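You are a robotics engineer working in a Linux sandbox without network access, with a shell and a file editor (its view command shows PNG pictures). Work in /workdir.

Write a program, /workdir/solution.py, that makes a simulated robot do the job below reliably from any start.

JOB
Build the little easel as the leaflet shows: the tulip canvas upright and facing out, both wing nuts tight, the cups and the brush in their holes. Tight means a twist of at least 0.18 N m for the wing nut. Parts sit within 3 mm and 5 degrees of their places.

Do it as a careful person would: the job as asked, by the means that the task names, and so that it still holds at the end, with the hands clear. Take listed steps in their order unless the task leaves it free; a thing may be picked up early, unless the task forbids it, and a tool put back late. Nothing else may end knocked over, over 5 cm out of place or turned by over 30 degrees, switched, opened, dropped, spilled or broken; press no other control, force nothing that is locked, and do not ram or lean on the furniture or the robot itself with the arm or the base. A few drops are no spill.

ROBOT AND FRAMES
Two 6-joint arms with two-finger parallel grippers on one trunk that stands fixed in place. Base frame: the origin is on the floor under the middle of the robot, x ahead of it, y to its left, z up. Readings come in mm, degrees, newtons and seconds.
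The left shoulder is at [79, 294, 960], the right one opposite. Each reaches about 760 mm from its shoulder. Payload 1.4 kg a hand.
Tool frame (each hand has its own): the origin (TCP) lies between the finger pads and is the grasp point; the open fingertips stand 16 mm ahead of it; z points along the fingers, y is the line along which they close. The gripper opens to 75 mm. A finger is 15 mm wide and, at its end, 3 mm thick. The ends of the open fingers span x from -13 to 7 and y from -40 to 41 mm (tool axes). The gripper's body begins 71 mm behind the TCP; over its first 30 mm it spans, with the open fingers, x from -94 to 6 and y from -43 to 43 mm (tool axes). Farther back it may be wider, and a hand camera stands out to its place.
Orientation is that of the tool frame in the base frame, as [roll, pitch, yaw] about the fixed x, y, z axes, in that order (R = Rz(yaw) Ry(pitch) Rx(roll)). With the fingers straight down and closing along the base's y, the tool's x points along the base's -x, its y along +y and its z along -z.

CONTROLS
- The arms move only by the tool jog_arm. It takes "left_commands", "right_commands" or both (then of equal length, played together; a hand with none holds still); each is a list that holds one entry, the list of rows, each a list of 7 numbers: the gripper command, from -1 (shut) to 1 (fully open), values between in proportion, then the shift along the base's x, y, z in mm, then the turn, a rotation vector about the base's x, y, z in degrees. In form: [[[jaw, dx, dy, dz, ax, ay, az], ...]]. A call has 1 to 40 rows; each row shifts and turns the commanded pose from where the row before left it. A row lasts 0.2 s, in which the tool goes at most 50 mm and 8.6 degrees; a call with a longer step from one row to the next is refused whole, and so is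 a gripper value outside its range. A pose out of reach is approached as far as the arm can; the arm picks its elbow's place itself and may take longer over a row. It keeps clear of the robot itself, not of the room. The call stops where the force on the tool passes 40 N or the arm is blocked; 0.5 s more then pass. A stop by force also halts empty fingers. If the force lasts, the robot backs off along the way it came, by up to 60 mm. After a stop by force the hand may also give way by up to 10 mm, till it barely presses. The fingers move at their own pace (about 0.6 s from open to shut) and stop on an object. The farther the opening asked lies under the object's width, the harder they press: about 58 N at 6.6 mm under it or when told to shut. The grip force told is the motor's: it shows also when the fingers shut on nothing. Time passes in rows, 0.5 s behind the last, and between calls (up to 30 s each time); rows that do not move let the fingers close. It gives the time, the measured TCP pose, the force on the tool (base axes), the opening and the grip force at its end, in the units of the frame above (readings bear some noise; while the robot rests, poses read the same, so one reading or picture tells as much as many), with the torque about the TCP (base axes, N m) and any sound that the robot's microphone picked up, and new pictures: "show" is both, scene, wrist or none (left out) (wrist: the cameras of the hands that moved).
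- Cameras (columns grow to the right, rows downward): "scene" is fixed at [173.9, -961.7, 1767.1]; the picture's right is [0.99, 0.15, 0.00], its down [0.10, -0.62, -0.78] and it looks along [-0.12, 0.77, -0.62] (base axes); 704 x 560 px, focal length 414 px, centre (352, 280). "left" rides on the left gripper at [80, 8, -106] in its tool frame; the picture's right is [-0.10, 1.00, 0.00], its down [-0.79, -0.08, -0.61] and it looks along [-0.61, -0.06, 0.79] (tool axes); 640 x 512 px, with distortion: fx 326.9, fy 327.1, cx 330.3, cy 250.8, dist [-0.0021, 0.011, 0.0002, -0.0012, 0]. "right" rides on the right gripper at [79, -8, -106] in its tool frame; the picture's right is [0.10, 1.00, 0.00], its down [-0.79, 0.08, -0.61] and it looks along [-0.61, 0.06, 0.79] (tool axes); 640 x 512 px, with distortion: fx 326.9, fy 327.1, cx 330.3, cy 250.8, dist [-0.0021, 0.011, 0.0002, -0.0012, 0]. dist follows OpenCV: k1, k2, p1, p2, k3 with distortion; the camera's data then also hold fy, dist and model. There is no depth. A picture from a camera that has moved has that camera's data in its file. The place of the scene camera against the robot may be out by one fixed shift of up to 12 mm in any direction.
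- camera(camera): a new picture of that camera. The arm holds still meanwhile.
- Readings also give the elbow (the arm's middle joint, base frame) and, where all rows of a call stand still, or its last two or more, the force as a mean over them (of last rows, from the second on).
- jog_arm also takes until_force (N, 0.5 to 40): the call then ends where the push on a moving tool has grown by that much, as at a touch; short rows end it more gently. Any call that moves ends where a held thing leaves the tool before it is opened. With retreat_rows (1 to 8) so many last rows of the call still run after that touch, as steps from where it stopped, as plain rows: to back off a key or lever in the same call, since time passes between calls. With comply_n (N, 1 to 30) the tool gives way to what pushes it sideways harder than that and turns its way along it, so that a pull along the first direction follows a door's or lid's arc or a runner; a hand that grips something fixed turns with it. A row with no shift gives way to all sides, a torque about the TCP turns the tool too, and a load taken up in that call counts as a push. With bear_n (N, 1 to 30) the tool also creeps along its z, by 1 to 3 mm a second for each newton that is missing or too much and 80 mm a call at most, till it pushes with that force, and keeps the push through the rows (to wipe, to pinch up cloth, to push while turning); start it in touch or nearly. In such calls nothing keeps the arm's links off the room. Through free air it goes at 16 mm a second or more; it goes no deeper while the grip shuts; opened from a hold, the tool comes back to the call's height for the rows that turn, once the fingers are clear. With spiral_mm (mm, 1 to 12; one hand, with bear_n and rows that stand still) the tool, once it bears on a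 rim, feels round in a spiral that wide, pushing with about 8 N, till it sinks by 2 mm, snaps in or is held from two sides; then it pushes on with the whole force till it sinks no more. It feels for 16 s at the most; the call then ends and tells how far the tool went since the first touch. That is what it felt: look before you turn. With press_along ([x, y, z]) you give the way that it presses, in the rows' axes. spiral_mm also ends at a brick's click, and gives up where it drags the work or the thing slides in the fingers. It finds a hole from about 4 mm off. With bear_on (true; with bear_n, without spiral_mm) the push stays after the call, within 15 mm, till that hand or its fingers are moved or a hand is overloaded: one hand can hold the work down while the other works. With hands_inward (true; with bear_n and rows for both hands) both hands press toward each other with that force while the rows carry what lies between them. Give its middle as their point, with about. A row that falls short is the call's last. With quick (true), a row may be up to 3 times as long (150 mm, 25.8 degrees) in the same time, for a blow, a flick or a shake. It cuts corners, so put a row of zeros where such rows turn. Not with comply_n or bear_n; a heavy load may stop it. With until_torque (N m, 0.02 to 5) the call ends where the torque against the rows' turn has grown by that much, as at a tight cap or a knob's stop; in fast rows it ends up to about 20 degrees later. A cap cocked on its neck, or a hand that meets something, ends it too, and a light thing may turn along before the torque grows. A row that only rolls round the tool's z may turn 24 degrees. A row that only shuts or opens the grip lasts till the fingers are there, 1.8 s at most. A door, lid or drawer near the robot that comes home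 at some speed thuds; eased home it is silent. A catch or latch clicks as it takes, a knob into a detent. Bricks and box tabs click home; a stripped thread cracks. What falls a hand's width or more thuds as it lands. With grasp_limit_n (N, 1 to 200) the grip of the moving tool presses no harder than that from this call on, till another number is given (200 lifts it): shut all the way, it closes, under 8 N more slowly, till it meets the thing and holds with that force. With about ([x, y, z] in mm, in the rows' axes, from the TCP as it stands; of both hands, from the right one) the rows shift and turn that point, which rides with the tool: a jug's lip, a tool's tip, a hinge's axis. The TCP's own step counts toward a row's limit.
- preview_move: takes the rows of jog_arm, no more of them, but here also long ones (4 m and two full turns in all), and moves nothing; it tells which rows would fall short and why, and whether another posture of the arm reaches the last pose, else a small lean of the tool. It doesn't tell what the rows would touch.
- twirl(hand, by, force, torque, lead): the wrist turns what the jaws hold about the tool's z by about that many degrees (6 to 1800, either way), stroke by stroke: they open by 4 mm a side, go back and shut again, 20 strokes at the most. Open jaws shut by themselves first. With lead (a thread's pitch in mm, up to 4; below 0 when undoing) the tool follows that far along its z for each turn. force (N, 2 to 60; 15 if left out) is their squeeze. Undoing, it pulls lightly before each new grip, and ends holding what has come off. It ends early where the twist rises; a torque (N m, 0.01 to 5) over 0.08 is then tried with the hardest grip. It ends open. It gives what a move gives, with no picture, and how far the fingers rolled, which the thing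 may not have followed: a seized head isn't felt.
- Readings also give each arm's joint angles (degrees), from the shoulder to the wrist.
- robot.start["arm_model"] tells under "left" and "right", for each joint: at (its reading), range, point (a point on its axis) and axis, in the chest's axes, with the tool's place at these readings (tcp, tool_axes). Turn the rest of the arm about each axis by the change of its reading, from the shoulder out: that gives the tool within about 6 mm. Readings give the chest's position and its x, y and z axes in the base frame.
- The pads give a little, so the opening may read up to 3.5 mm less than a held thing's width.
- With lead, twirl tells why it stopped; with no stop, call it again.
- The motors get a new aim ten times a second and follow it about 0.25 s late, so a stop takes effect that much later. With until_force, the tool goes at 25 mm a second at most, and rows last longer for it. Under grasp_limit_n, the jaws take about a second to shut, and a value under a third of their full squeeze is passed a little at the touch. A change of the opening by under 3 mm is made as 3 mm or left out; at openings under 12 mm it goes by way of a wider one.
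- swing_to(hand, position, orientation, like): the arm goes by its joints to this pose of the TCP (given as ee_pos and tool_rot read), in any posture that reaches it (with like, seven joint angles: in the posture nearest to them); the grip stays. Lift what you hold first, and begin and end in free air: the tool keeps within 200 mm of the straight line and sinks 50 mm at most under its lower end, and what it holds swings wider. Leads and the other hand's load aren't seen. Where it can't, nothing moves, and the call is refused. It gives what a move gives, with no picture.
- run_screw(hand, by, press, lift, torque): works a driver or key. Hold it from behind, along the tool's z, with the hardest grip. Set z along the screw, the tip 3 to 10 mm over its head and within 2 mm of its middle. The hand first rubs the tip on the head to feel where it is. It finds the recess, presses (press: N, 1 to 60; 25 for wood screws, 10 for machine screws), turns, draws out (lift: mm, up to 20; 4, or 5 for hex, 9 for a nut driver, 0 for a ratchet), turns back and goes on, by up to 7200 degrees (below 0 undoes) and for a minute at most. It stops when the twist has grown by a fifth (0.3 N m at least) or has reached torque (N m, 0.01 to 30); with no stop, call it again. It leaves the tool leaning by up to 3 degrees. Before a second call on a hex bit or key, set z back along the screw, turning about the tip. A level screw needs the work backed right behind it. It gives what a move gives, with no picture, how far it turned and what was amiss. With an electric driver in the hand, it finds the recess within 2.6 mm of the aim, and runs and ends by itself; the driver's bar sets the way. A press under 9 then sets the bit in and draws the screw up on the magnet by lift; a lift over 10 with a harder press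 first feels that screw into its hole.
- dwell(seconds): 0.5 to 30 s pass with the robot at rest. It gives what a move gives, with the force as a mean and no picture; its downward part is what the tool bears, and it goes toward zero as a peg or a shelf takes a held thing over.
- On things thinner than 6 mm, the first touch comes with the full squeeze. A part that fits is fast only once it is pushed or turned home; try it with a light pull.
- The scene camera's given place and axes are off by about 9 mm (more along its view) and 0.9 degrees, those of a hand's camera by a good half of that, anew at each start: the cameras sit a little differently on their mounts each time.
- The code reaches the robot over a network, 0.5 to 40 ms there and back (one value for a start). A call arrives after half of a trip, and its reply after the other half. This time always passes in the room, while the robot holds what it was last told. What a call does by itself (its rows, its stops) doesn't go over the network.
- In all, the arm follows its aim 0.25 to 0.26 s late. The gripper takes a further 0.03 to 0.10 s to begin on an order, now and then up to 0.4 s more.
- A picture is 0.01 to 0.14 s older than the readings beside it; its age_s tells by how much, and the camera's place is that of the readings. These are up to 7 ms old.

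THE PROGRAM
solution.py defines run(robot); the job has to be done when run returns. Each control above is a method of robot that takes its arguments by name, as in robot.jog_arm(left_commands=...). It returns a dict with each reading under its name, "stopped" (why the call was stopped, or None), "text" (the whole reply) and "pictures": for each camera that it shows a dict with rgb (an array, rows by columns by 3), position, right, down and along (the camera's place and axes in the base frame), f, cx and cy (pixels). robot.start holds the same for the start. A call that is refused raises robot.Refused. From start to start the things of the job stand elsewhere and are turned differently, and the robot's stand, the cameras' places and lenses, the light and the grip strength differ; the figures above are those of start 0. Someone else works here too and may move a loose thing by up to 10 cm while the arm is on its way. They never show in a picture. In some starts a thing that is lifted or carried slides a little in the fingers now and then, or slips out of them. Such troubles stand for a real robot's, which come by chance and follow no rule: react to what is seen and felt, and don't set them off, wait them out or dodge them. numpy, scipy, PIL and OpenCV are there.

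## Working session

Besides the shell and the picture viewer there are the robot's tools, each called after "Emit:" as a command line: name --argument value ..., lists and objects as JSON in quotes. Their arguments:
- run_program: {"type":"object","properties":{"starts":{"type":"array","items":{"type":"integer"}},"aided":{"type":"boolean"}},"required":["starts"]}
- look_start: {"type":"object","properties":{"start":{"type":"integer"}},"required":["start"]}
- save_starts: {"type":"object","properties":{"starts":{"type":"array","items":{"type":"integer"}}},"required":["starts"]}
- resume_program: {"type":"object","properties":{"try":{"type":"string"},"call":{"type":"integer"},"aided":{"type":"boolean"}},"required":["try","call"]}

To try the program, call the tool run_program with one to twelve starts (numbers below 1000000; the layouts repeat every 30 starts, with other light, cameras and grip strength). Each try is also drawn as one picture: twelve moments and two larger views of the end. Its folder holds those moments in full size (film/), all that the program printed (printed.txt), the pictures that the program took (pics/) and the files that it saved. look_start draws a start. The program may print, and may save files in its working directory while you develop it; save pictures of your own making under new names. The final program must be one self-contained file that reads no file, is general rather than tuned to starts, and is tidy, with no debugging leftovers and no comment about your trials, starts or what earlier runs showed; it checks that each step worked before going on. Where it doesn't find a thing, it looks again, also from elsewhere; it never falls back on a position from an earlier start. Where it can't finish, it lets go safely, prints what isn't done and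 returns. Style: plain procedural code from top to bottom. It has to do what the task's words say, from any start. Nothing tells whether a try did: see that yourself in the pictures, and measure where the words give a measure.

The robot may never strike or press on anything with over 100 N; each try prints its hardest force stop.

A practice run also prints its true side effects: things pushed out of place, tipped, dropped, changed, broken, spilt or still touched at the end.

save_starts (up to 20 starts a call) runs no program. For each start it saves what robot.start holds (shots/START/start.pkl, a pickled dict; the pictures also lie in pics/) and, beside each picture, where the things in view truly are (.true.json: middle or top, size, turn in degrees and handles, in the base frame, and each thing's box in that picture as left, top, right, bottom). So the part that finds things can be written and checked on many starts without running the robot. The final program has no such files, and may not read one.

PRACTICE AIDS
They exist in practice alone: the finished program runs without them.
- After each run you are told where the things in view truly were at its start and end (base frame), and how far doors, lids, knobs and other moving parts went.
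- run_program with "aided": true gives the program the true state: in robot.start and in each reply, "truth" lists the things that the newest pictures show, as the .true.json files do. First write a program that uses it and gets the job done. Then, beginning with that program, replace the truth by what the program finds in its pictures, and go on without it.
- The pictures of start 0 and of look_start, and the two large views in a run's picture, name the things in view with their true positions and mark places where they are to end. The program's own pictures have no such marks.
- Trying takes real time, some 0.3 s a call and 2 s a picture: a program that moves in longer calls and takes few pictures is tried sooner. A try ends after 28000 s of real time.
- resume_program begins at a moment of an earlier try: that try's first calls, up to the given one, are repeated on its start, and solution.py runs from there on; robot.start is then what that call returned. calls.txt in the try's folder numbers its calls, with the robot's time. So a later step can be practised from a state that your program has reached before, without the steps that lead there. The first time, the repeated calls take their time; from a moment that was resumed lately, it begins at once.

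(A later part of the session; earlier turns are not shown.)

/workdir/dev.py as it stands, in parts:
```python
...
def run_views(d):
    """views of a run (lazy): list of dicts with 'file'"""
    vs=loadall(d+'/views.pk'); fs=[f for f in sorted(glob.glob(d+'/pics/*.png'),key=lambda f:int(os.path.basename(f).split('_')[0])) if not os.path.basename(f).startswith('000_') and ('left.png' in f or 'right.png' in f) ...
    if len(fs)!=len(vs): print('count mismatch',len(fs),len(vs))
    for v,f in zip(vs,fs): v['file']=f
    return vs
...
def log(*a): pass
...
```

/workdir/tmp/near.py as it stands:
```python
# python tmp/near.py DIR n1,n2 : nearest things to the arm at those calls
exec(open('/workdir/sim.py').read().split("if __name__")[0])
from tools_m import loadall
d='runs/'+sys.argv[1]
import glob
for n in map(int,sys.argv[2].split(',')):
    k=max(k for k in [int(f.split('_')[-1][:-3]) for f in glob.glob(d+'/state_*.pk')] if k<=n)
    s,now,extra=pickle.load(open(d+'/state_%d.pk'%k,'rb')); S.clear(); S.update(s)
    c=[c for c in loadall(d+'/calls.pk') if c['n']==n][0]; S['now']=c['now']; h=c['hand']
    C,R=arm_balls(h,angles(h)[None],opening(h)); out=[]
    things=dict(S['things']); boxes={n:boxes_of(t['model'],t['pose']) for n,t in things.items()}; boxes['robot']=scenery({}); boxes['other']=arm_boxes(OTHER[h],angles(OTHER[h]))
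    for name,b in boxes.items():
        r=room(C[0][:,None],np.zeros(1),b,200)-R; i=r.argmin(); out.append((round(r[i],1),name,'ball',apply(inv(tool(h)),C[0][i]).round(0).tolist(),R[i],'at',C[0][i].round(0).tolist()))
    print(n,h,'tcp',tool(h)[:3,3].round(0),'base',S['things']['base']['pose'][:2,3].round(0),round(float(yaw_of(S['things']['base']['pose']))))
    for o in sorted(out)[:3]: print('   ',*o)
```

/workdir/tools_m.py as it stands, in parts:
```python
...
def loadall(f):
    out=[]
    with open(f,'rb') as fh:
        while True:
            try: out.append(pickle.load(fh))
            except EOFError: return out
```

View /workdir/runs/042_start23/film.png

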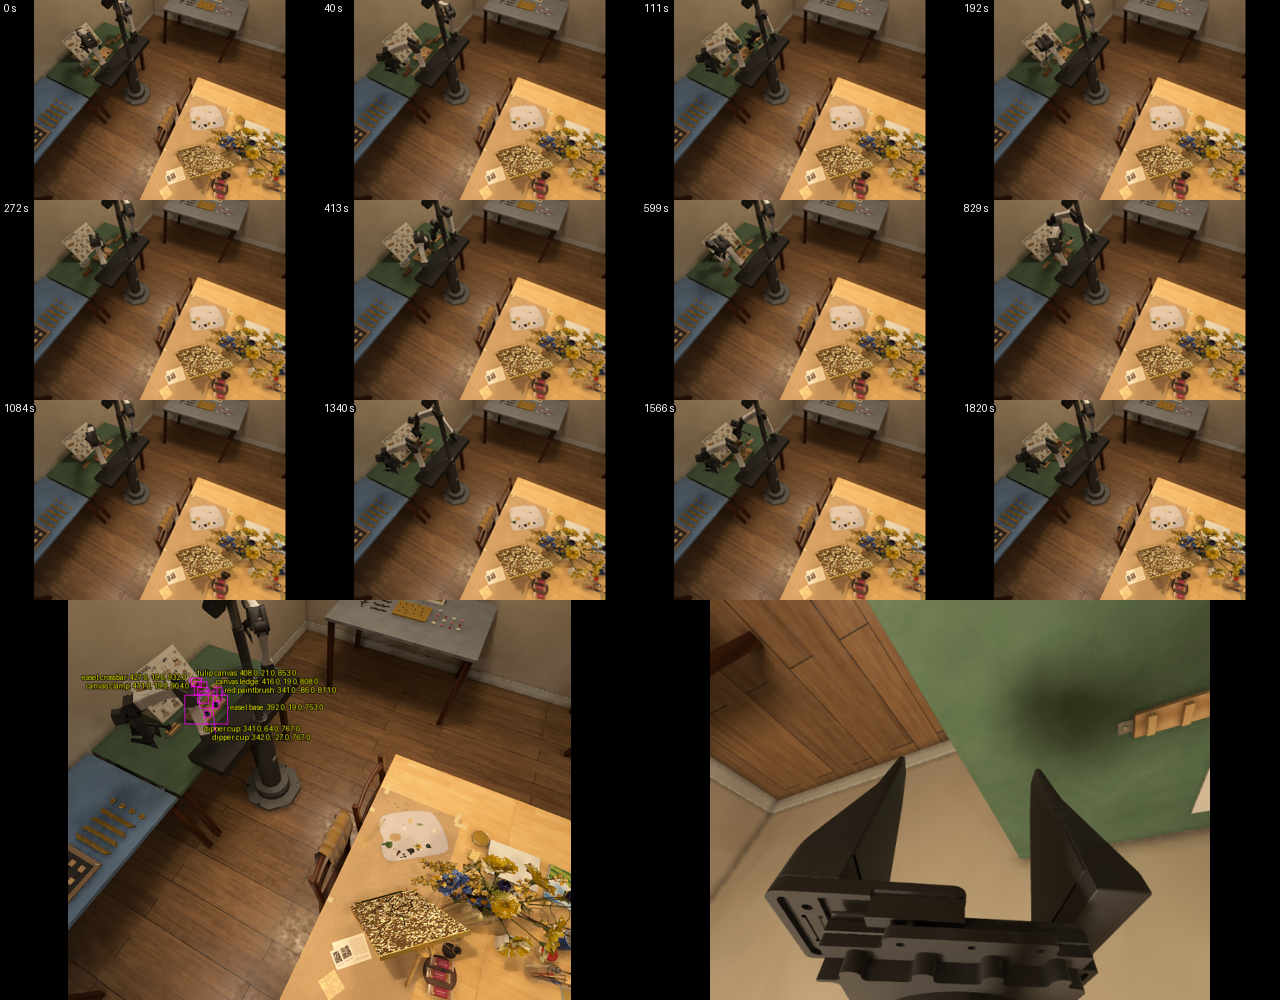

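```bash
cd /workdir && export OMP_NUM_THREADS=1 && python - <<'E'
import re
L=open('runs/042_start23/log.txt').read().split('\n'); out=''
for l in L:
    m=re.match(r'\[(\d+)\] +(.*)',l)
    if not m or not (580<=int(m[1])<=618 or 780<=int(m[1])<=894): continue
    t=m[2].split()
    if t[0]=='tighten': out+=' %.0f:%s/%s'%(float(t[1]),t[2],t[3])
    elif t[0] in('stroke','fit','screwed','TRUTH'): out+='\n'+l[:100]
print(out)
exec(open('dev.py').read())
for v in run_views('runs/042_start23'):
    if 575<v['n']<620 or 775<v['n']<900: print(v['n'],[(t['name'][-4:],t['yaw']) for t in v['truth'] or [] if t['name'] in('wing nut','easel base','easel crossbar')],end=' | ')
print()
for c in loadall('runs/042_start23/calls.pk'):
    if c['n'] in (789,793,809,815,825,831,856,861,869,875,890): print(c['n'],c['now']['right_opening'],end='; ')
    if c['n'] in (913,917,941): print(c['n'],[l for l in c['now']['text'].split('\n') if 'reach' in l],c['now']['right_tool_rot'])
E
python tmp/near.py 042_start23 913,917,941
```

```text
[580]   fit nut n 209 sup 0.64 [-0.13 -0.19 -0.    0.03  0.08  0.26]
[583] stroke 90.52 0.68 29.0
[585]   fit nut n 159 sup 0.75 [ 0.85  0.1  -0.86 -0.03 -0.03  0.13] 37:0.66/0.05 34:1.02/0.09 31:0.95/0.1 28:1.24/0.16 25:1.22/0.17 22:0.92/0.13 19:0.97/0.13 16:1.04/0.13 13:0.89/0.09 10:0.4/0.1 7:0.73/0.1 4:0.91/0.11 1:0.9/0.07 -2:0.82/0.1 -5:0.79/0.13
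[607]   fit nut n 202 sup 0.7 [-2.07  0.13  0.74  0.43  0.22 15.45] 92:1.31/0.24 89:2.25/0.45
[618] screwed True 2233.46 0
[618]   TRUTH wing nut [-55.  35. 182.] yaw -162.0 tilt 0 [940.0, 956.0]
[780]   fit nut n 170 sup 0.7 [-0.01  0.02 -0.41  0.03  0.04  1.24]
[783] stroke 91.88 0.98 12.5
[785]   fit nut n 229 sup 0.67 [-0.26 -0.02  0.16  0.07  0.13 -0.01]
[788] stroke 90.97 0.9 29.0
[790]   fit nut n 171 sup 0.71 [ 0.16  0.5  -0.46  0.01  0.08  0.92] 38:0.68/0.14 35:0.9/0.12 32:0.46/0.09 29:0.43/0.09 26:0.28/0.07 23:0.42/0.12 20:1.08/0.19 17:1.14/0.2 14:1.31/0.21 11:1.17/0.21 8:1.3/0.24 5:1.33/0.23 2:1.55/0.31 -1:1.83/0.48 -4:1.63/0.33
[811]   fit nut n 201 sup 0.7 [ 0.14  0.54 -0.32 -0.02  0.26 24.01] 17:1.3/0.2 14:1.42/0.19 11:1.13/0.24 8:0.8/0.13 5:0.62/0.08 2:0.19/0.03 -1:0.72/0.02 -4:0.97/0.19 -7:1.4/0.29
[827]   fit nut n 210 sup 0.64 [-0.76  2.52 -0.47 -0.09 -0.46  0.98] 65:0.51/0.16 62:0.74/0.22 59:0.63/0.17 56:0.75/0.26 53:0.9/0.25 50:1.09/0.23 47:1.11/0.27 44:1.34/0.3 41:1.2/0.25 38:1.52/0.31 35:1.6/0.31 32:1.84/0.41 29:1.83/0.35 26:1.85/0.31 23:1.83/0.32 20:1.56/0.29 17:1.34/0.21 14:1.46/0.21 11:-0.02/0.01 8:0.0/0.04 5:0.42/0.08 2:0.55/0.13 -1:1.05/0.17 -4:1.66/0.25
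[858]   fit nut n 202 sup 0.75 [ -0.4   -0.66  -0.13   0.13   0.57 109.75] 13:0.67/0.15 10:0.75/0.17 7:0.54/0.1 4:0.32/0.12 1:-0.19/0.0 -2:-0.18/0.01 -5:0.23/0.09
[871]   fit nut n 209 sup 0.69 [-0.46  0.74 -0.43 -0.02 -0.39  0.67] 50:1.06/0.2 47:1.39/0.21 44:1.32/0.24 41:1.31/0.29 38:1.73/0.34 35:1.69/0.32 32:1.36/0.28 29:-0.39/0.02 26:0.03/0.05 23:0.65/0.18 20:1.18/0.29 17:1.53/0.29 14:1.85/0.37 11:2.18/0.33
[894] screwed True 2429.19 0
[894]   TRUTH wing nut [-55.  34. 182.] yaw -160.0 tilt 0 [940.0, 956.0]
[894]   TRUTH wing nut [ 54.  34. 182.] yaw -74.0 tilt 0 [940.0, 956.0]
count mismatch 110 109
580 [('base', -90.0), ('sbar', -90.0), (' nut', -74.0)] | 585 [('base', -90.0), ('sbar', -90.0), (' nut', -163.0)] | 607 [('base', -90.0), ('sbar', -90.0), (' nut', 108.0)] | 780 [('base', -90.0), ('sbar', -88.0), (' nut', 111.0), (' nut', 92.0)] | 785 [('base', -90.0), ('sbar', -88.0), (' nut', 111.0), (' nut', 2.0)] | 790 [('base', -90.0), ('sbar', -89.0), (' nut', 110.0), (' nut', -88.0)] | 811 [('base', -90.0), ('sbar', -89.0), (' nut', 110.0), (' nut', -162.0)] | 827 [('base', -90.0), ('sbar', -89.0), (' nut', 110.0), (' nut', -162.0)] | 858 [('base', -90.0), ('sbar', -89.0), (' nut', 110.0), (' nut', -164.0)] | 871 [('base', -90.0), ('sbar', -89.0), (' nut', 110.0), (' nut', -164.0)] | 896 [('base', -89.0), ('sbar', -88.0), (' nut', 111.0), (' nut', -156.0)] | 
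789 46.2; 793 12.5; 809 11.9; 815 12.5; 825 11.9; 831 11.9; 856 11.6; 861 12.5; 869 11.9; 875 11.9; 890 3.0; 913 ["right hand out of reach, approached as far as the arm can: row 2 (row 2: the arm would meet the robot's body; short by 1.0 mm and 3.0 degrees)"] [170.6, 40.6, 175.4]
917 ["right hand out of reach, approached as far as the arm can: row 1 (row 1: the arm would meet the robot's body; short by 4.0 mm and 1.0 degrees)"] [165.2, 44.7, 171.0]
941 ["right hand out of reach, approached as far as the arm can: row 2 (row 2: the arm would meet the robot's body; short by 9.0 mm and 5.0 degrees)"] [178.8, 37.1, -179.2]
913 right tcp [334.  61. 805.] base [394.  18.] -90
    10.0 robot ball [86.0, -10.0, -119.0] 14.0 at [192.0, 49.0, 844.0]
    18.0 base ball [-80.0, -29.0, -66.0] 13.0 at [355.0, 29.0, 906.0]
    90.0 other ball [-73.0, 43.0, -166.0] 36.0 at [285.0, 98.0, 982.0]
917 right tcp [338.  59. 813.] base [394.  18.] -90
    12.0 robot ball [86.0, -10.0, -119.0] 14.0 at [193.0, 46.0, 839.0]
    22.0 base ball [-80.0, -29.0, -66.0] 13.0 at [351.0, 21.0, 913.0]
    101.0 other ball [-73.0, 43.0, -166.0] 36.0 at [276.0, 86.0, 987.0]
941 right tcp [334.  66. 806.] base [394.  18.] -90
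    11.0 base ball [-80.0, -29.0, -66.0] 13.0 at [362.0, 45.0, 908.0]
    14.0 robot ball [86.0, -10.0, -119.0] 14.0 at [195.0, 57.0, 854.0]
    69.0 other ball [-73.0, 43.0, -166.0] 36.0 at [297.0, 121.0, 980.0]
```

```bash
cd /workdir && wc -l src/*.py && cat build.sh && cat src/kin.py src/ctl.py
```

```text
   245 src/ctl.py
    28 src/dev0.py
    29 src/dev1.py
    65 src/dev2.py
    20 src/dev3.py
     9 src/dev4.py
    45 src/devlog.py
   268 src/find.py
   340 src/job.py
   185 src/kin.py
    61 src/models.py
    59 src/parts.py
   122 src/plan.py
    20 src/t1.py
    59 src/t2.py
    24 src/t3.py
    16 src/t4.py
     7 src/t5.py
    33 src/t6.py
    53 src/t7.py
    26 src/t8.py
   258 src/vis.py
  1015 src/work.py
  2987 total
#!/bin/bash
cd /workdir/src; cat kin.py vis.py models.py parts.py devlog.py ctl.py plan.py work.py "$@" > ../solution.py
cd ..; python lint.py
import contextlib
import functools
import itertools

import cv2
import numpy as np
from scipy.ndimage import minimum_filter1d
from scipy.spatial import ConvexHull
from scipy.spatial.transform import Rotation

GAMMA = 2.2
TABLE = 740.0
UP = np.array([0.0, 0.0, 1.0])
DOWN = np.diag([-1.0, 1.0, -1.0])
SIDE = {'left': 1.0, 'right': -1.0}
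OTHER = {'left': 'right', 'right': 'left'}
Q_LOW = np.array([-148.0, -88.0, 2.0, -88.0, 2.0, -118.0])
Q_HIGH = np.array([173.0, 118.0, 175.0, 88.0, 178.0, 118.0])
STIFFNESS = np.array([1.4, 1.4, 1.4, 0.175, 0.175, 0.175])
WRIST = np.array([-44.0, 0.0, -166.3])
S = {}


# ---------------------------------------------------------------- rigid motions (mm, degrees; all take stacks)

def unit(v):
    v = np.asarray(v, float)
    return v / (np.linalg.norm(v, axis=-1, keepdims=True) + 1e-12)


def norm(v):
    return np.linalg.norm(v, axis=-1)


def rot(v):
    return Rotation.from_rotvec(np.array(v, float), degrees=True).as_matrix()


def rotvec(R):
    return Rotation.from_matrix(np.array(R)).as_rotvec(degrees=True)


def about(axis, angle):
    a = np.radians(angle)
    i, j = (axis + 1) % 3, (axis + 2) % 3
    T = np.zeros(np.shape(a) + (4, 4))
    T[..., axis, axis] = T[..., 3, 3] = 1
    T[..., i, i] = T[..., j, j] = np.cos(a)
    T[..., j, i] = np.sin(a)
    T[..., i, j] = -np.sin(a)
    return T


rx, ry, rz = (functools.partial(about, axis) for axis in range(3))


def frame(p=(0, 0, 0), R=np.eye(3)):
    T = np.zeros(np.broadcast_shapes(np.shape(p)[:-1], np.shape(R)[:-2]) + (4, 4))
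    T[..., :3, :3], T[..., :3, 3], T[..., 3, 3] = R, p, 1
    return T


def shift(x=0.0, y=0.0, z=0.0):
    return frame(np.stack(np.broadcast_arrays(x, y, z), -1))


def inv(T):
    R = np.swapaxes(T[..., :3, :3], -1, -2)
    return frame(-(R @ T[..., :3, 3:])[..., 0], R)


def apply(T, P):
    P = np.asarray(P, float)
    return P @ np.swapaxes(T[..., :3, :3], -1, -2) + (T[..., :3, 3] if P.ndim == 1 or T.ndim == 2 else T[..., None, :3, 3])


def twist(x):
    return frame(x[..., :3], rot(x[..., 3:]))


def untwist(T):
    return np.concatenate([T[..., :3, 3], rotvec(T[..., :3, :3])], -1)


def adjoint(T):
    """Turns a small shift and turn in the frame T into one in the frame that T is given in."""
    R = T[:3, :3]
    return np.block([[R, np.radians(np.cross(T[:3, 3], R.T).T)], [np.zeros((3, 3)), R]])


def gap(A, B):
    """The shift and the turn, both in the outer frame's axes, that take A to B."""
    return np.concatenate([B[..., :3, 3] - A[..., :3, 3], rotvec(B[..., :3, :3] @ np.swapaxes(A[..., :3, :3], -1, -2))], -1)


def between(A, B, count):
    d = gap(A, B) * np.arange(1, count + 1)[:, None] / count
    return frame(A[:3, 3] + d[:, :3], rot(d[:, 3:]) @ A[:3, :3])


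def yaw_of(T):
    return np.degrees(np.arctan2(T[..., 1, 0], T[..., 0, 0]))


def wrap(angle, period=360.0):
    return (angle + period / 2) % period - period / 2


# ---------------------------------------------------------------- the arms

def chain(hand, q):
    """The frames of the six joints and of the tool."""
    s = SIDE[hand]
    links = [shift(60, 300 * s, 960) @ rz(-s * q[..., 0])]
    for step in (shift(20) @ ry(q[..., 1]), shift(z=264) @ ry(q[..., 2] - 90), shift(245, 0, 60) @ ry(q[..., 3] - 90),
                 shift(z=-74) @ rx(s * (q[..., 4] - 90)), rz(s * q[..., 5]), frame([-44, 0, -166.3], DOWN)):
        links.append(links[-1] @ step)
    return links


def forward(hand, q):
    return chain(hand, q)[-1]


def joints(hand, T):
    """The joint angles for a tool pose, and how far (degrees) they stay inside their limits."""
    s = SIDE[hand]
    w = apply(T, WRIST) - [60, 300 * s, 960]
    head = np.degrees(np.arctan2(w[..., 1], w[..., 0]))
    M = (rz(-head) @ T)[..., :3, :3] @ DOWN
    pitch = np.arctan2(M[..., 0, 2], M[..., 2, 2])
    side = np.degrees(np.arcsin(np.clip(-M[..., 1, 2], -1, 1)))
    roll = np.degrees(np.arctan2(M[..., 1, 0], M[..., 1, 1]))
    r = np.hypot(w[..., 0], w[..., 1]) - 20 + 74 * np.sin(pitch)
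    z = w[..., 2] + 74 * np.cos(pitch)
    d, fore = np.hypot(r, z), np.hypot(245, 60)
    bend = np.arccos(np.clip((d * d - 264 ** 2 - fore ** 2) / (2 * 264 * fore), -1, 1))
    q2 = np.degrees(np.arctan2(r, z) - np.arctan2(fore * np.sin(bend), 264 + fore * np.cos(bend)))
    q3 = np.degrees(bend + np.arctan2(60, 245))
    q = np.stack([-s * head, q2, q3, np.degrees(pitch) + 180 - q2 - q3, 90 + s * side, s * roll], -1)
    return q, (512 - d) * 0.5


def joint_axes(hand, links):
    s = SIDE[hand]
    picks = ((2, -s), (1, 1), (1, 1), (1, 1), (0, s), (2, s))
    return np.stack([sign * link[..., :3, k] for link, (k, sign) in zip(links, picks)], -2)


def weight_torques(hand, q):
    """The torques (N m) that the arm's own weight puts on its joints."""
    links = chain(hand, q)
    at = np.stack([link[..., :3, 3] for link in links[:6]], -2)
    masses = [((at[..., j, :] + at[..., j + 1, :]) / 2, kg, j) for j, kg in ((1, 1.4), (2, 1.0), (3, 0.45))]
    moment = 0
    for centre, kg, last in masses + [(apply(links[6], [-40, 0, -100]), 0.9, 5)]:
        moment = moment + np.cross(centre[..., None, :] - at, -0.00981 * kg * UP) * (np.arange(6) <= last)[:, None]
    return (joint_axes(hand, links) * moment).sum(-1)


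# An arm's errors: 6 joint offsets, 6 joint compliances, the shoulder's shift and the camera's shift and turn.
ARM_USUAL = np.array([0] * 6 + [0, 0.02, 0.08, 0.45, 0.45, 0] + [0] * 9)
ARM_SPREAD = np.array([0.5, 0.8, 0.8, 2, 1.5, 3] + [1e-3, 0.02, 0.08, 0.2, 0.3, 1e-3] + [2.5, 2.5, 3] + [0.4, 0.4, 0.7, 0.2, 0.2, 0.15])


def true_joints(hand, q):
    errors = S['errors'][hand]
    return q + errors[:6] + errors[6:12] * weight_torques(hand, q + errors[:6])


def true_pose(hand, q):
    """Where the tool truly is when the motors read q."""
    return frame(S['errors'][hand][12:15]) @ forward(hand, true_joints(hand, q))


def solve_arm(hand, T):
    """The motors' readings that truly put the tool at T, and their slack to the limits."""
    errors = S['errors'][hand]
    q, stretch = joints(hand, frame(-errors[12:15]) @ T)
    q = q - errors[:6] - errors[6:12] * weight_torques(hand, q)
    return q, np.minimum(np.minimum(q - Q_LOW, Q_HIGH - q).min(-1), stretch)


def camera_pose(hand, q):
    return true_pose(hand, q) @ S['mount'][hand] @ twist(S['errors'][hand][15:])


# ---------------------------------------------------------------- moving

class Trouble(Exception):
    """A step did not work out; the text says how."""


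def reading(hand):
    now = S['now']
    return frame(now[hand + '_ee_pos'], Rotation.from_euler('xyz', now[hand + '_tool_rot'], degrees=True).as_matrix())


def angles(hand):
    return joints(hand, reading(hand))[0]


def tool(hand):
    return true_pose(hand, angles(hand))


def opening(hand):
    return S['now'][hand + '_opening']


def send(hand, aims, width=None, **options):
    """Plays the aims (commanded poses) row by row. True if the call ran to its end."""
    jaws = np.zeros(len(aims)) + (S['jaw'][hand] if width is None else np.clip(width / 37.5 - 1, -1, 1))
    S['jaw'][hand] = jaws[-1]
    for first in range(0, len(aims), 40):
        part = np.concatenate([[S['aim'][hand]], aims[first:first + 40]])
        rows = np.column_stack([jaws[first:first + 40], gap(part[:-1], part[1:])]).tolist()
        S['now'] = S['robot'].jog_arm(**{hand + '_commands': [rows]}, **options)
        stopped = S['now']['stopped'] or ''
        short = stopped or 'out of reach' in S['now']['text']
        log_call(hand, part, options)
        S['aim'][hand] = part[-1]
        if short:
            anchor(hand)
        check_hold(hand, stopped)
        if short:
            return False
    return True


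def anchor(hand):
    """Commands the arm to where it stands, since a call that falls short leaves its commanded pose unknown."""
    now, q = S['now'], angles(hand)
    S['aim'][hand] = reading(hand)
    S['adrift'].add(hand)
    if np.minimum(q - Q_LOW, Q_HIGH - q).min() > 2.5 and q[2] > 10:
        with contextlib.suppress(S['robot'].Refused):
            log_swing(hand)
            S['now'] = S['robot'].swing_to(hand=hand, position=now[hand + '_ee_pos'], orientation=now[hand + '_tool_rot'],
                                           like=now[hand + '_joint angles'])
            log('anchored', hand, S['now']['stopped'], gap(S['aim'][hand], reading(hand)))
            S['adrift'] -= set() if S['now']['stopped'] else {hand}


def check_hold(hand, stopped):
    """Notes a part that has slipped out of the fingers as lying somewhere below them."""
    held = S['held']
    if held and held['hand'] == hand and (opening(hand) < held['width'] - 4 or 'left the tool' in stopped):
        pose = tool(hand) @ held['pose']
        under = shift(*pose[:2, 3], TABLE) @ rz(yaw_of(pose @ inv(KINDS[held['kind']]['rest']))) @ KINDS[held['kind']]['rest']
        S['things'][held['name']] = new_thing(held['kind'], held['source'] if norm((pose - held['source'])[:2, 3]) < 15 else under)
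        S['held'], S['goal'][hand] = None, tool(hand)
        S['doubts'].add(held['name'])
        raise Trouble('the ' + held['name'] + ' slipped out of the fingers')


def new_thing(kind, pose):
    return {'kind': kind, 'model': KINDS[kind]['model'], 'pose': pose}


def in_rows(hand, path, pace):
    """Cuts a path of joint angles into commanded poses, at most pace mm and degrees apart."""
    aims = [S['aim'][hand]]
    for a, b in zip([joints(hand, aims[0])[0]] + list(path[:-1]), path):
        count = int(np.abs(b - a).max() / 9) + 1
        while True:
            poses = np.concatenate([aims[-1:], forward(hand, np.linspace(a, b, count + 1)[1:])])
            steps = gap(poses[:-1], poses[1:])
            excess = max(norm(steps[:, :3]).max() / pace[0], norm(steps[:, 3:]).max() / pace[1])
            if excess <= 1:
                break
            count = int(count * excess) + 1
        aims += list(poses[1:])
    return np.array(aims[1:])


def set_grip(hand, width, rows=3, **options):
    send(hand, np.array([S['aim'][hand]] * rows), width, **options)


def leverage(hand, q, point):
    """For each joint, the shift (m) of a point of the tool and its turn, per radian."""
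    links = chain(hand, q)
    axes = joint_axes(hand, links)
    at = (links[6][..., :3, :3] * np.asarray(point, float)[..., None, :]).sum(-1) + links[6][..., :3, 3]
    arms = at[..., None, :] - np.stack([link[..., :3, 3] for link in links[:6]], -2)
    return np.concatenate([np.cross(axes, arms) / 1000, axes], -1)


def stiffness(hand, T, point, way):
    """The force (N) for each mm that a point of the tool, held in line, is commanded beyond a stop."""
    J = leverage(hand, solve_arm(hand, T)[0], point)[:, :3]
    return way @ np.linalg.solve(1000 * J.T @ (np.radians(1 / STIFFNESS)[:, None] * J), way)


def beyond(hand, q, push=(0, 0, 0), point=(0, 0, 0)):
    """The command with which the soft joints reach q, bear the load, and push (N) with a point of the tool."""
    loads, held = [(point, push)], S['held']
    if held and held['hand'] == hand:
        loads.append((apply(held['pose'], KINDS[held['kind']]['middle']), UP * held['weight']))
    torque = sum((leverage(hand, q, at)[..., :3] * np.asarray(force, float)[..., None, :]).sum(-1) for at, force in loads)
    return np.clip(q + S['lag'][hand] + torque / STIFFNESS, Q_LOW + 0.5, Q_HIGH - 0.5)


def drive(hand, poses, push=(0, 0, 0), point=(0, 0, 0), pace=(30, 6), **options):
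    """Takes the tool through true poses."""
    S['goal'][hand] = poses[-1]
    return send(hand, in_rows(hand, beyond(hand, solve_arm(hand, np.asarray(poses))[0], push, point), pace), **options)


def glide(hand, T, step=12.0, **options):
    """Goes straight to T, in rows of step mm at most."""
    way = gap(S['goal'][hand], T)
    count = int(max(norm(way[:3]) / step, norm(way[3:]) / 5)) + 1
    return drive(hand, between(S['goal'][hand], T, count), **options)


def off_by(hand, T, point):
    return apply(tool(hand), point) - apply(T, point)


def settle(hand, T, point=(0, 0, 0), within=1.0, way=UP, tries=4, **options):
    """Goes to T through free air and corrects till the point is within so many mm, twice that along the way."""
    offs = []
    for attempt in range(tries):
        glide(hand, T, **options)
        off = off_by(hand, T, point)
        offs.append(off)
        if norm(off - way * (off @ way) / 2) < within:
            break
        S['lag'][hand] += 0.5 * np.clip(solve_arm(hand, T)[0] - angles(hand), -2, 2)
    log('  settle', *offs)


# ---------------------------------------------------------------- calibration

def look(hand):
    """A picture of the hand's camera, with the camera's pose and the hand itself masked out."""
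    reply = S['robot'].camera(camera=hand)
    view = make_view(reply['pictures'][hand])
    view.update(hand=hand, q=angles(hand), opening=opening(hand))
    view['pose'] = camera_pose(hand, view['q'])
    view['blocked'] = cover(view, gripper(round(view['opening'])), inv(S['mount'][hand]), 3)
    log_view(view, reply)
    return view


def misses(sights, marks):
    out = np.zeros((len(sights), 6))
    for hand in SIDE:
        own = [i for i, sight in enumerate(sights) if sight['hand'] == hand]
        if own:
            q, C, mark = (np.array([sights[i][key] for i in own]) for key in ('q', 'C', 'mark'))
            out[own] = untwist(inv(marks[mark]) @ camera_pose(hand, q) @ C)
    return out


def note_sight(view, result, mark):
    """Keeps a measured pose of something that stands still, for the arm's calibration."""
    slop = adjoint(inv(S['mount'][view['hand']] @ result['C'])) * [0.5, 0.5, 0.5, 0.12, 0.12, 0.12]
    spread = np.linalg.inv(result['info'] + np.eye(6) * 1e-3) + slop @ slop.T
    S['sights'].append({'hand': view['hand'], 'q': view['q'], 'C': result['C'], 'mark': mark,
                        'weight': np.linalg.inv(np.linalg.cholesky(spread))})


def oddness():
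    """How unusual both arms' errors are, in spreads; a shoulder's level shift counts by what is left of it at the tool."""
    away = np.array([S['errors'][hand] - ARM_USUAL for hand in SIDE])
    for row, hand in zip(away, SIDE):
        q = joints(hand, frame((400, 300 * SIDE[hand], 850), DOWN))[0]
        row[12:14] = (true_pose(hand, q) - forward(hand, q))[:2, 3] - [1.4, 0]
    return away / ARM_SPREAD


def calibrate():
    """Adjusts both arms' errors and the places of the things seen till all sights agree."""
    sights, size = S['sights'], len(ARM_USUAL)
    weights = np.array([sight['weight'] for sight in sights])
    own = np.array([sight['mark'] for sight in sights])
    for scale in (30, 8, 4, 3):
        marks = np.array(S['marks'])
        miss, odd = misses(sights, marks), oddness()
        J = np.zeros((len(sights), 6, 2 * size + 3 * len(marks)))
        hold = np.eye(J.shape[2]) / 100
        for k in range(size):
            for hand in SIDE:
                S['errors'][hand][k] += 0.01
            change, odder = (misses(sights, marks) - miss) / 0.01, (oddness() - odd) / 0.01
            for i, hand in enumerate(SIDE):
                S['errors'][hand][k] -= 0.01
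                J[:, :, i * size + k] = change * np.array([sight['hand'] == hand for sight in sights])[:, None]
                hold[i * size:(i + 1) * size, i * size + k] = odder[i]
        for k, step in enumerate(np.eye(3) * 0.01):
            J[np.arange(len(sights)), :, 2 * size + 3 * own + k] = (misses(sights, nudged(marks, step)) - miss) / 0.01
        miss = (weights @ miss[..., None])[..., 0]
        trust = 1 / np.sqrt(1 + (norm(miss) / scale) ** 2)
        J = np.vstack([((weights @ J) * trust[:, None, None]).reshape(6 * len(sights), -1), hold])
        step = -np.linalg.solve(J.T @ J, J.T @ np.concatenate([(miss * trust[:, None]).ravel(), odd.ravel(), np.zeros(3 * len(marks))]))
        for i, hand in enumerate(SIDE):
            S['errors'][hand] += step[i * size:(i + 1) * size]
        S['marks'] = list(nudged(marks, step[2 * size:].reshape(-1, 3)))
    log('calibrate', len(sights), np.sort(norm(miss))[[len(miss) // 2, -1]], *[S['errors'][hand].round(1) for hand in SIDE])


def nudged(T, step):
    """The pose slid over the table and turned about its own origin by step (x, y, yaw)."""
    step = np.asarray(step, float)
    return frame(T[..., :3, 3] + step * [1, 1, 0], (rz(step[..., 2]) @ T)[..., :3, :3])


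def begin(robot):
    S.clear()
    S.update(robot=robot, now=robot.start, sights=[], marks=[], jaw={hand: 1.0 for hand in SIDE},
             errors={hand: ARM_USUAL.copy() for hand in SIDE}, mount={hand: mount(hand) for hand in SIDE})
    S.update(aim={hand: reading(hand) for hand in SIDE}, goal={hand: tool(hand) for hand in SIDE},
             lag={hand: np.zeros(6) for hand in SIDE}, things={}, held=None, blank={}, doubts=set(), failed=[], keep_off=[], shunned=[],
             adrift=set(), chance=np.random.default_rng(0),
             table=np.array([[100, -820], [860, 840]]), prepared=0, done=0, unchecked=None, upset=False)


def find_camera(hand):
    views = []
    for width in (30, 50, 75):
        set_grip(hand, width, 4)
        views.append(look(hand))
        views[-1]['blocked'][:] = 0
    S['mount'][hand], support = find_mount(hand, views)
    S['blank'][hand] = {key: views[-1][key] for key in ('hand', 'fx', 'fy', 'cx', 'cy', 'dist')}
    S['blank'][hand]['blocked'] = cover(views[-1], gripper(75), inv(S['mount'][hand]), 3)
    log('mount', hand, untwist(inv(mount(hand)) @ S['mount'][hand]), support)
```

```bash
cd /workdir && cat src/plan.py
```

```text
# ---------------------------------------------------------------- keeping clear

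def bounds(model):
    """The model's bodies as boxes (low and high corner) in its own frame."""
    return np.array([(body['corners'].min(0), body['corners'].max(0)) for body in model['solids']])


@functools.lru_cache(200)
def hand_balls(width):
    """The hand with its camera as balls (x, y, z, radius) in the tool frame."""
    rows = [(14.5, 1.5, -3.5, 2), (8, 2, -10, 3), (0, 2.8, -17, 3), (-10, 3.8, -25, 4), (-22, 6, -33, 3), (-35, 9, -41, 3),
            (-48, 11.5, -53, 3), (-66, 13, -80, 4)]
    balls = [(x, s * (width / 2 + r), z, r) for z, r, back, count in rows for x in np.linspace(back, 5.6 - r, count) for s in (-1, 1)]
    balls += [(x, y, -82, 21) for x in (-76, -44, -12) for y in (-27, 0, 27)]
    balls += [(-48, 0, -125, 40), (-46, 0, -160, 42), (0, 0, -122, 13), (25, 0, -122, 13), (50, 0, -122, 13)]
    return np.array(balls)


def fill(model, size=17.0):
    """Balls that cover a model."""
    balls = []
    for low, high in bounds(model):
        counts = np.ceil((high - low) / size).astype(int)
        cell = (high - low) / counts
        balls += [(*(low + cell * (np.array(i) + 0.5)), norm(cell) / 2) for i in np.ndindex(*counts)]
    return np.array(balls)


def arm_balls(hand, q, width, load=None):
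    """The centres (stack, ball, xyz) and radii of the balls that make up the arm, its hand and its load."""
    links = frame(S['errors'][hand][12:15]) @ np.array(chain(hand, true_joints(hand, q)))
    own = np.vstack([hand_balls(round(width)), [*apply(S['mount'][hand], (0, 0, -11)), 14]] + ([] if load is None else [load]))
    centres = [apply(links[6], own[:, :3]), apply(links[4], [(0, 0, 0), (52, 0, 0), (0, 0, 74)]),
               apply(links[2], [(0, 0, 0), (65, 0, 55), (125, 0, 60), (185, 0, 60)])]
    return np.concatenate(centres, -2), np.concatenate([own[:, 3], [42, 36, 45, 48, 42, 40, 40]])


def boxes_of(model, pose):
    return [(inv(pose), low, high) for low, high in bounds(model)]


def without(*names):
    return {name: thing for name, thing in S['things'].items() if name not in names}


def scenery(things):
    """Boxes for the robot's stand and for these things."""
    boxes = [(np.eye(4), np.array(low, float), np.array(high, float)) for low, high in ROBOT]
    return boxes + [box for thing in things.values() for box in boxes_of(thing['model'], thing['pose'])]


def arm_boxes(hand, q, width=75, load=None, margin=0):
    centres, radii = arm_balls(hand, q, width, load)
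    return [(np.eye(4), c - r - margin, c + r + margin) for c, r in zip(centres, radii) if r > 5]


def obstacles(hand):
    """All that an arm has to keep off just now, but the table top."""
    other = OTHER[hand]
    return scenery(S['things']) + S['keep_off'] + arm_boxes(other, angles(other), opening(other), margin=25)


def room(centres, radii, boxes, cap=40.0):
    """The least distance (at most cap) from each stack's balls to the boxes."""
    least = np.full(len(centres), cap)
    lows, highs = (centres - radii[:, None]).min(1) - cap, (centres + radii[:, None]).max(1) + cap
    for T, low, high in boxes:
        middle, half = apply(inv(T), (low + high) / 2), np.abs(T[:3, :3].T) @ (high - low) / 2
        near = np.nonzero(((middle + half > lows) & (middle - half < highs)).all(1))[0]
        if len(near):
            out = np.abs(apply(T, centres[near]) - (low + high) / 2) - (high - low) / 2
            distance = norm(np.maximum(out, 0)) + np.minimum(out.max(-1), 0) - radii
            least[near] = np.minimum(least[near], distance.min(1))
    return least


def clearance(hand, q, width, boxes, load=None, floor=TABLE):
    centres, radii = arm_balls(hand, q, width, load)
    height = centres[..., 2] - radii - floor
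    return np.minimum(room(centres, radii, boxes), (height + np.where(radii < 4, 8, 0)).min(1))


def finely(path, step):
    """The path of joint angles cut up so that no point of the arm goes more than about step mm at a time."""
    return np.vstack([np.linspace(a, b, int(np.abs(b - a) @ LEVERS / step) + 2) for a, b in zip(path, path[1:])])


def route(hand, start, goal, width, boxes, load=None):
    """Joint angles to pass on a free way from start to goal, or None. The room asked for grows away from both ends."""
    ends = np.array([start, goal])
    tight = np.minimum(clearance(hand, ends, width, boxes, load, TABLE + 35) - 1.5, 3)
    places = true_pose(hand, ends)
    chance = np.random.default_rng(0)

    def free(path, most):
        q = finely([start] + path, 14)
        gone = norm(true_pose(hand, q)[:, None, :3, 3] - places[:, :3, 3])
        needed = np.minimum(most, (tight + np.where(tight < 0, 0.15, most / 150) * gone).min(1))
        return all((clearance(hand, q[some], width, boxes, load, TABLE + 35) >= needed[some]).all()
                   for some in (slice(None, None, 7), slice(None)))

    def beside(T, offset):
        return np.clip(solve_arm(hand, frame(offset) @ T)[0], Q_LOW + 4, Q_HIGH - 4)

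    def ways():
        yield [goal]
        for level in np.arange(places[:, 2, 3].min() + 40, 1180, 40):
            yield [beside(T, UP * (level - T[2, 3])) for T in places if level > T[2, 3]] + [goal]
        for attempt in range(300):
            first, last = (beside(T, chance.uniform([-80, -60, 0], [70, 60, 150]) * chance.uniform(0.2, 1)) for T in places)
            middle = (first + last) / 2 + chance.normal(0, 1, 6) * [15, 15, 15, 20, 15, 20] - [0, 20, 0, 0, 0, 0]
            yield [first, np.clip(middle, Q_LOW + 4, Q_HIGH - 4), last, goal]

    return next((path for most in (22, 12, 6) for path in ways() if free(path, most)), None)


LEVERS = np.array([7, 7, 6, 4, 3, 2])
PLATFORM = block(-150, 163, -436, 436, 795, 860)
ROBOT = [((-150, -441, 791), (167, 441, 865)), ((-60, -60, 860), (60, 60, 1800)),
         ((5, 245, 860), (115, 355, 1010)), ((5, -355, 860), (115, -245, 1010))]
```

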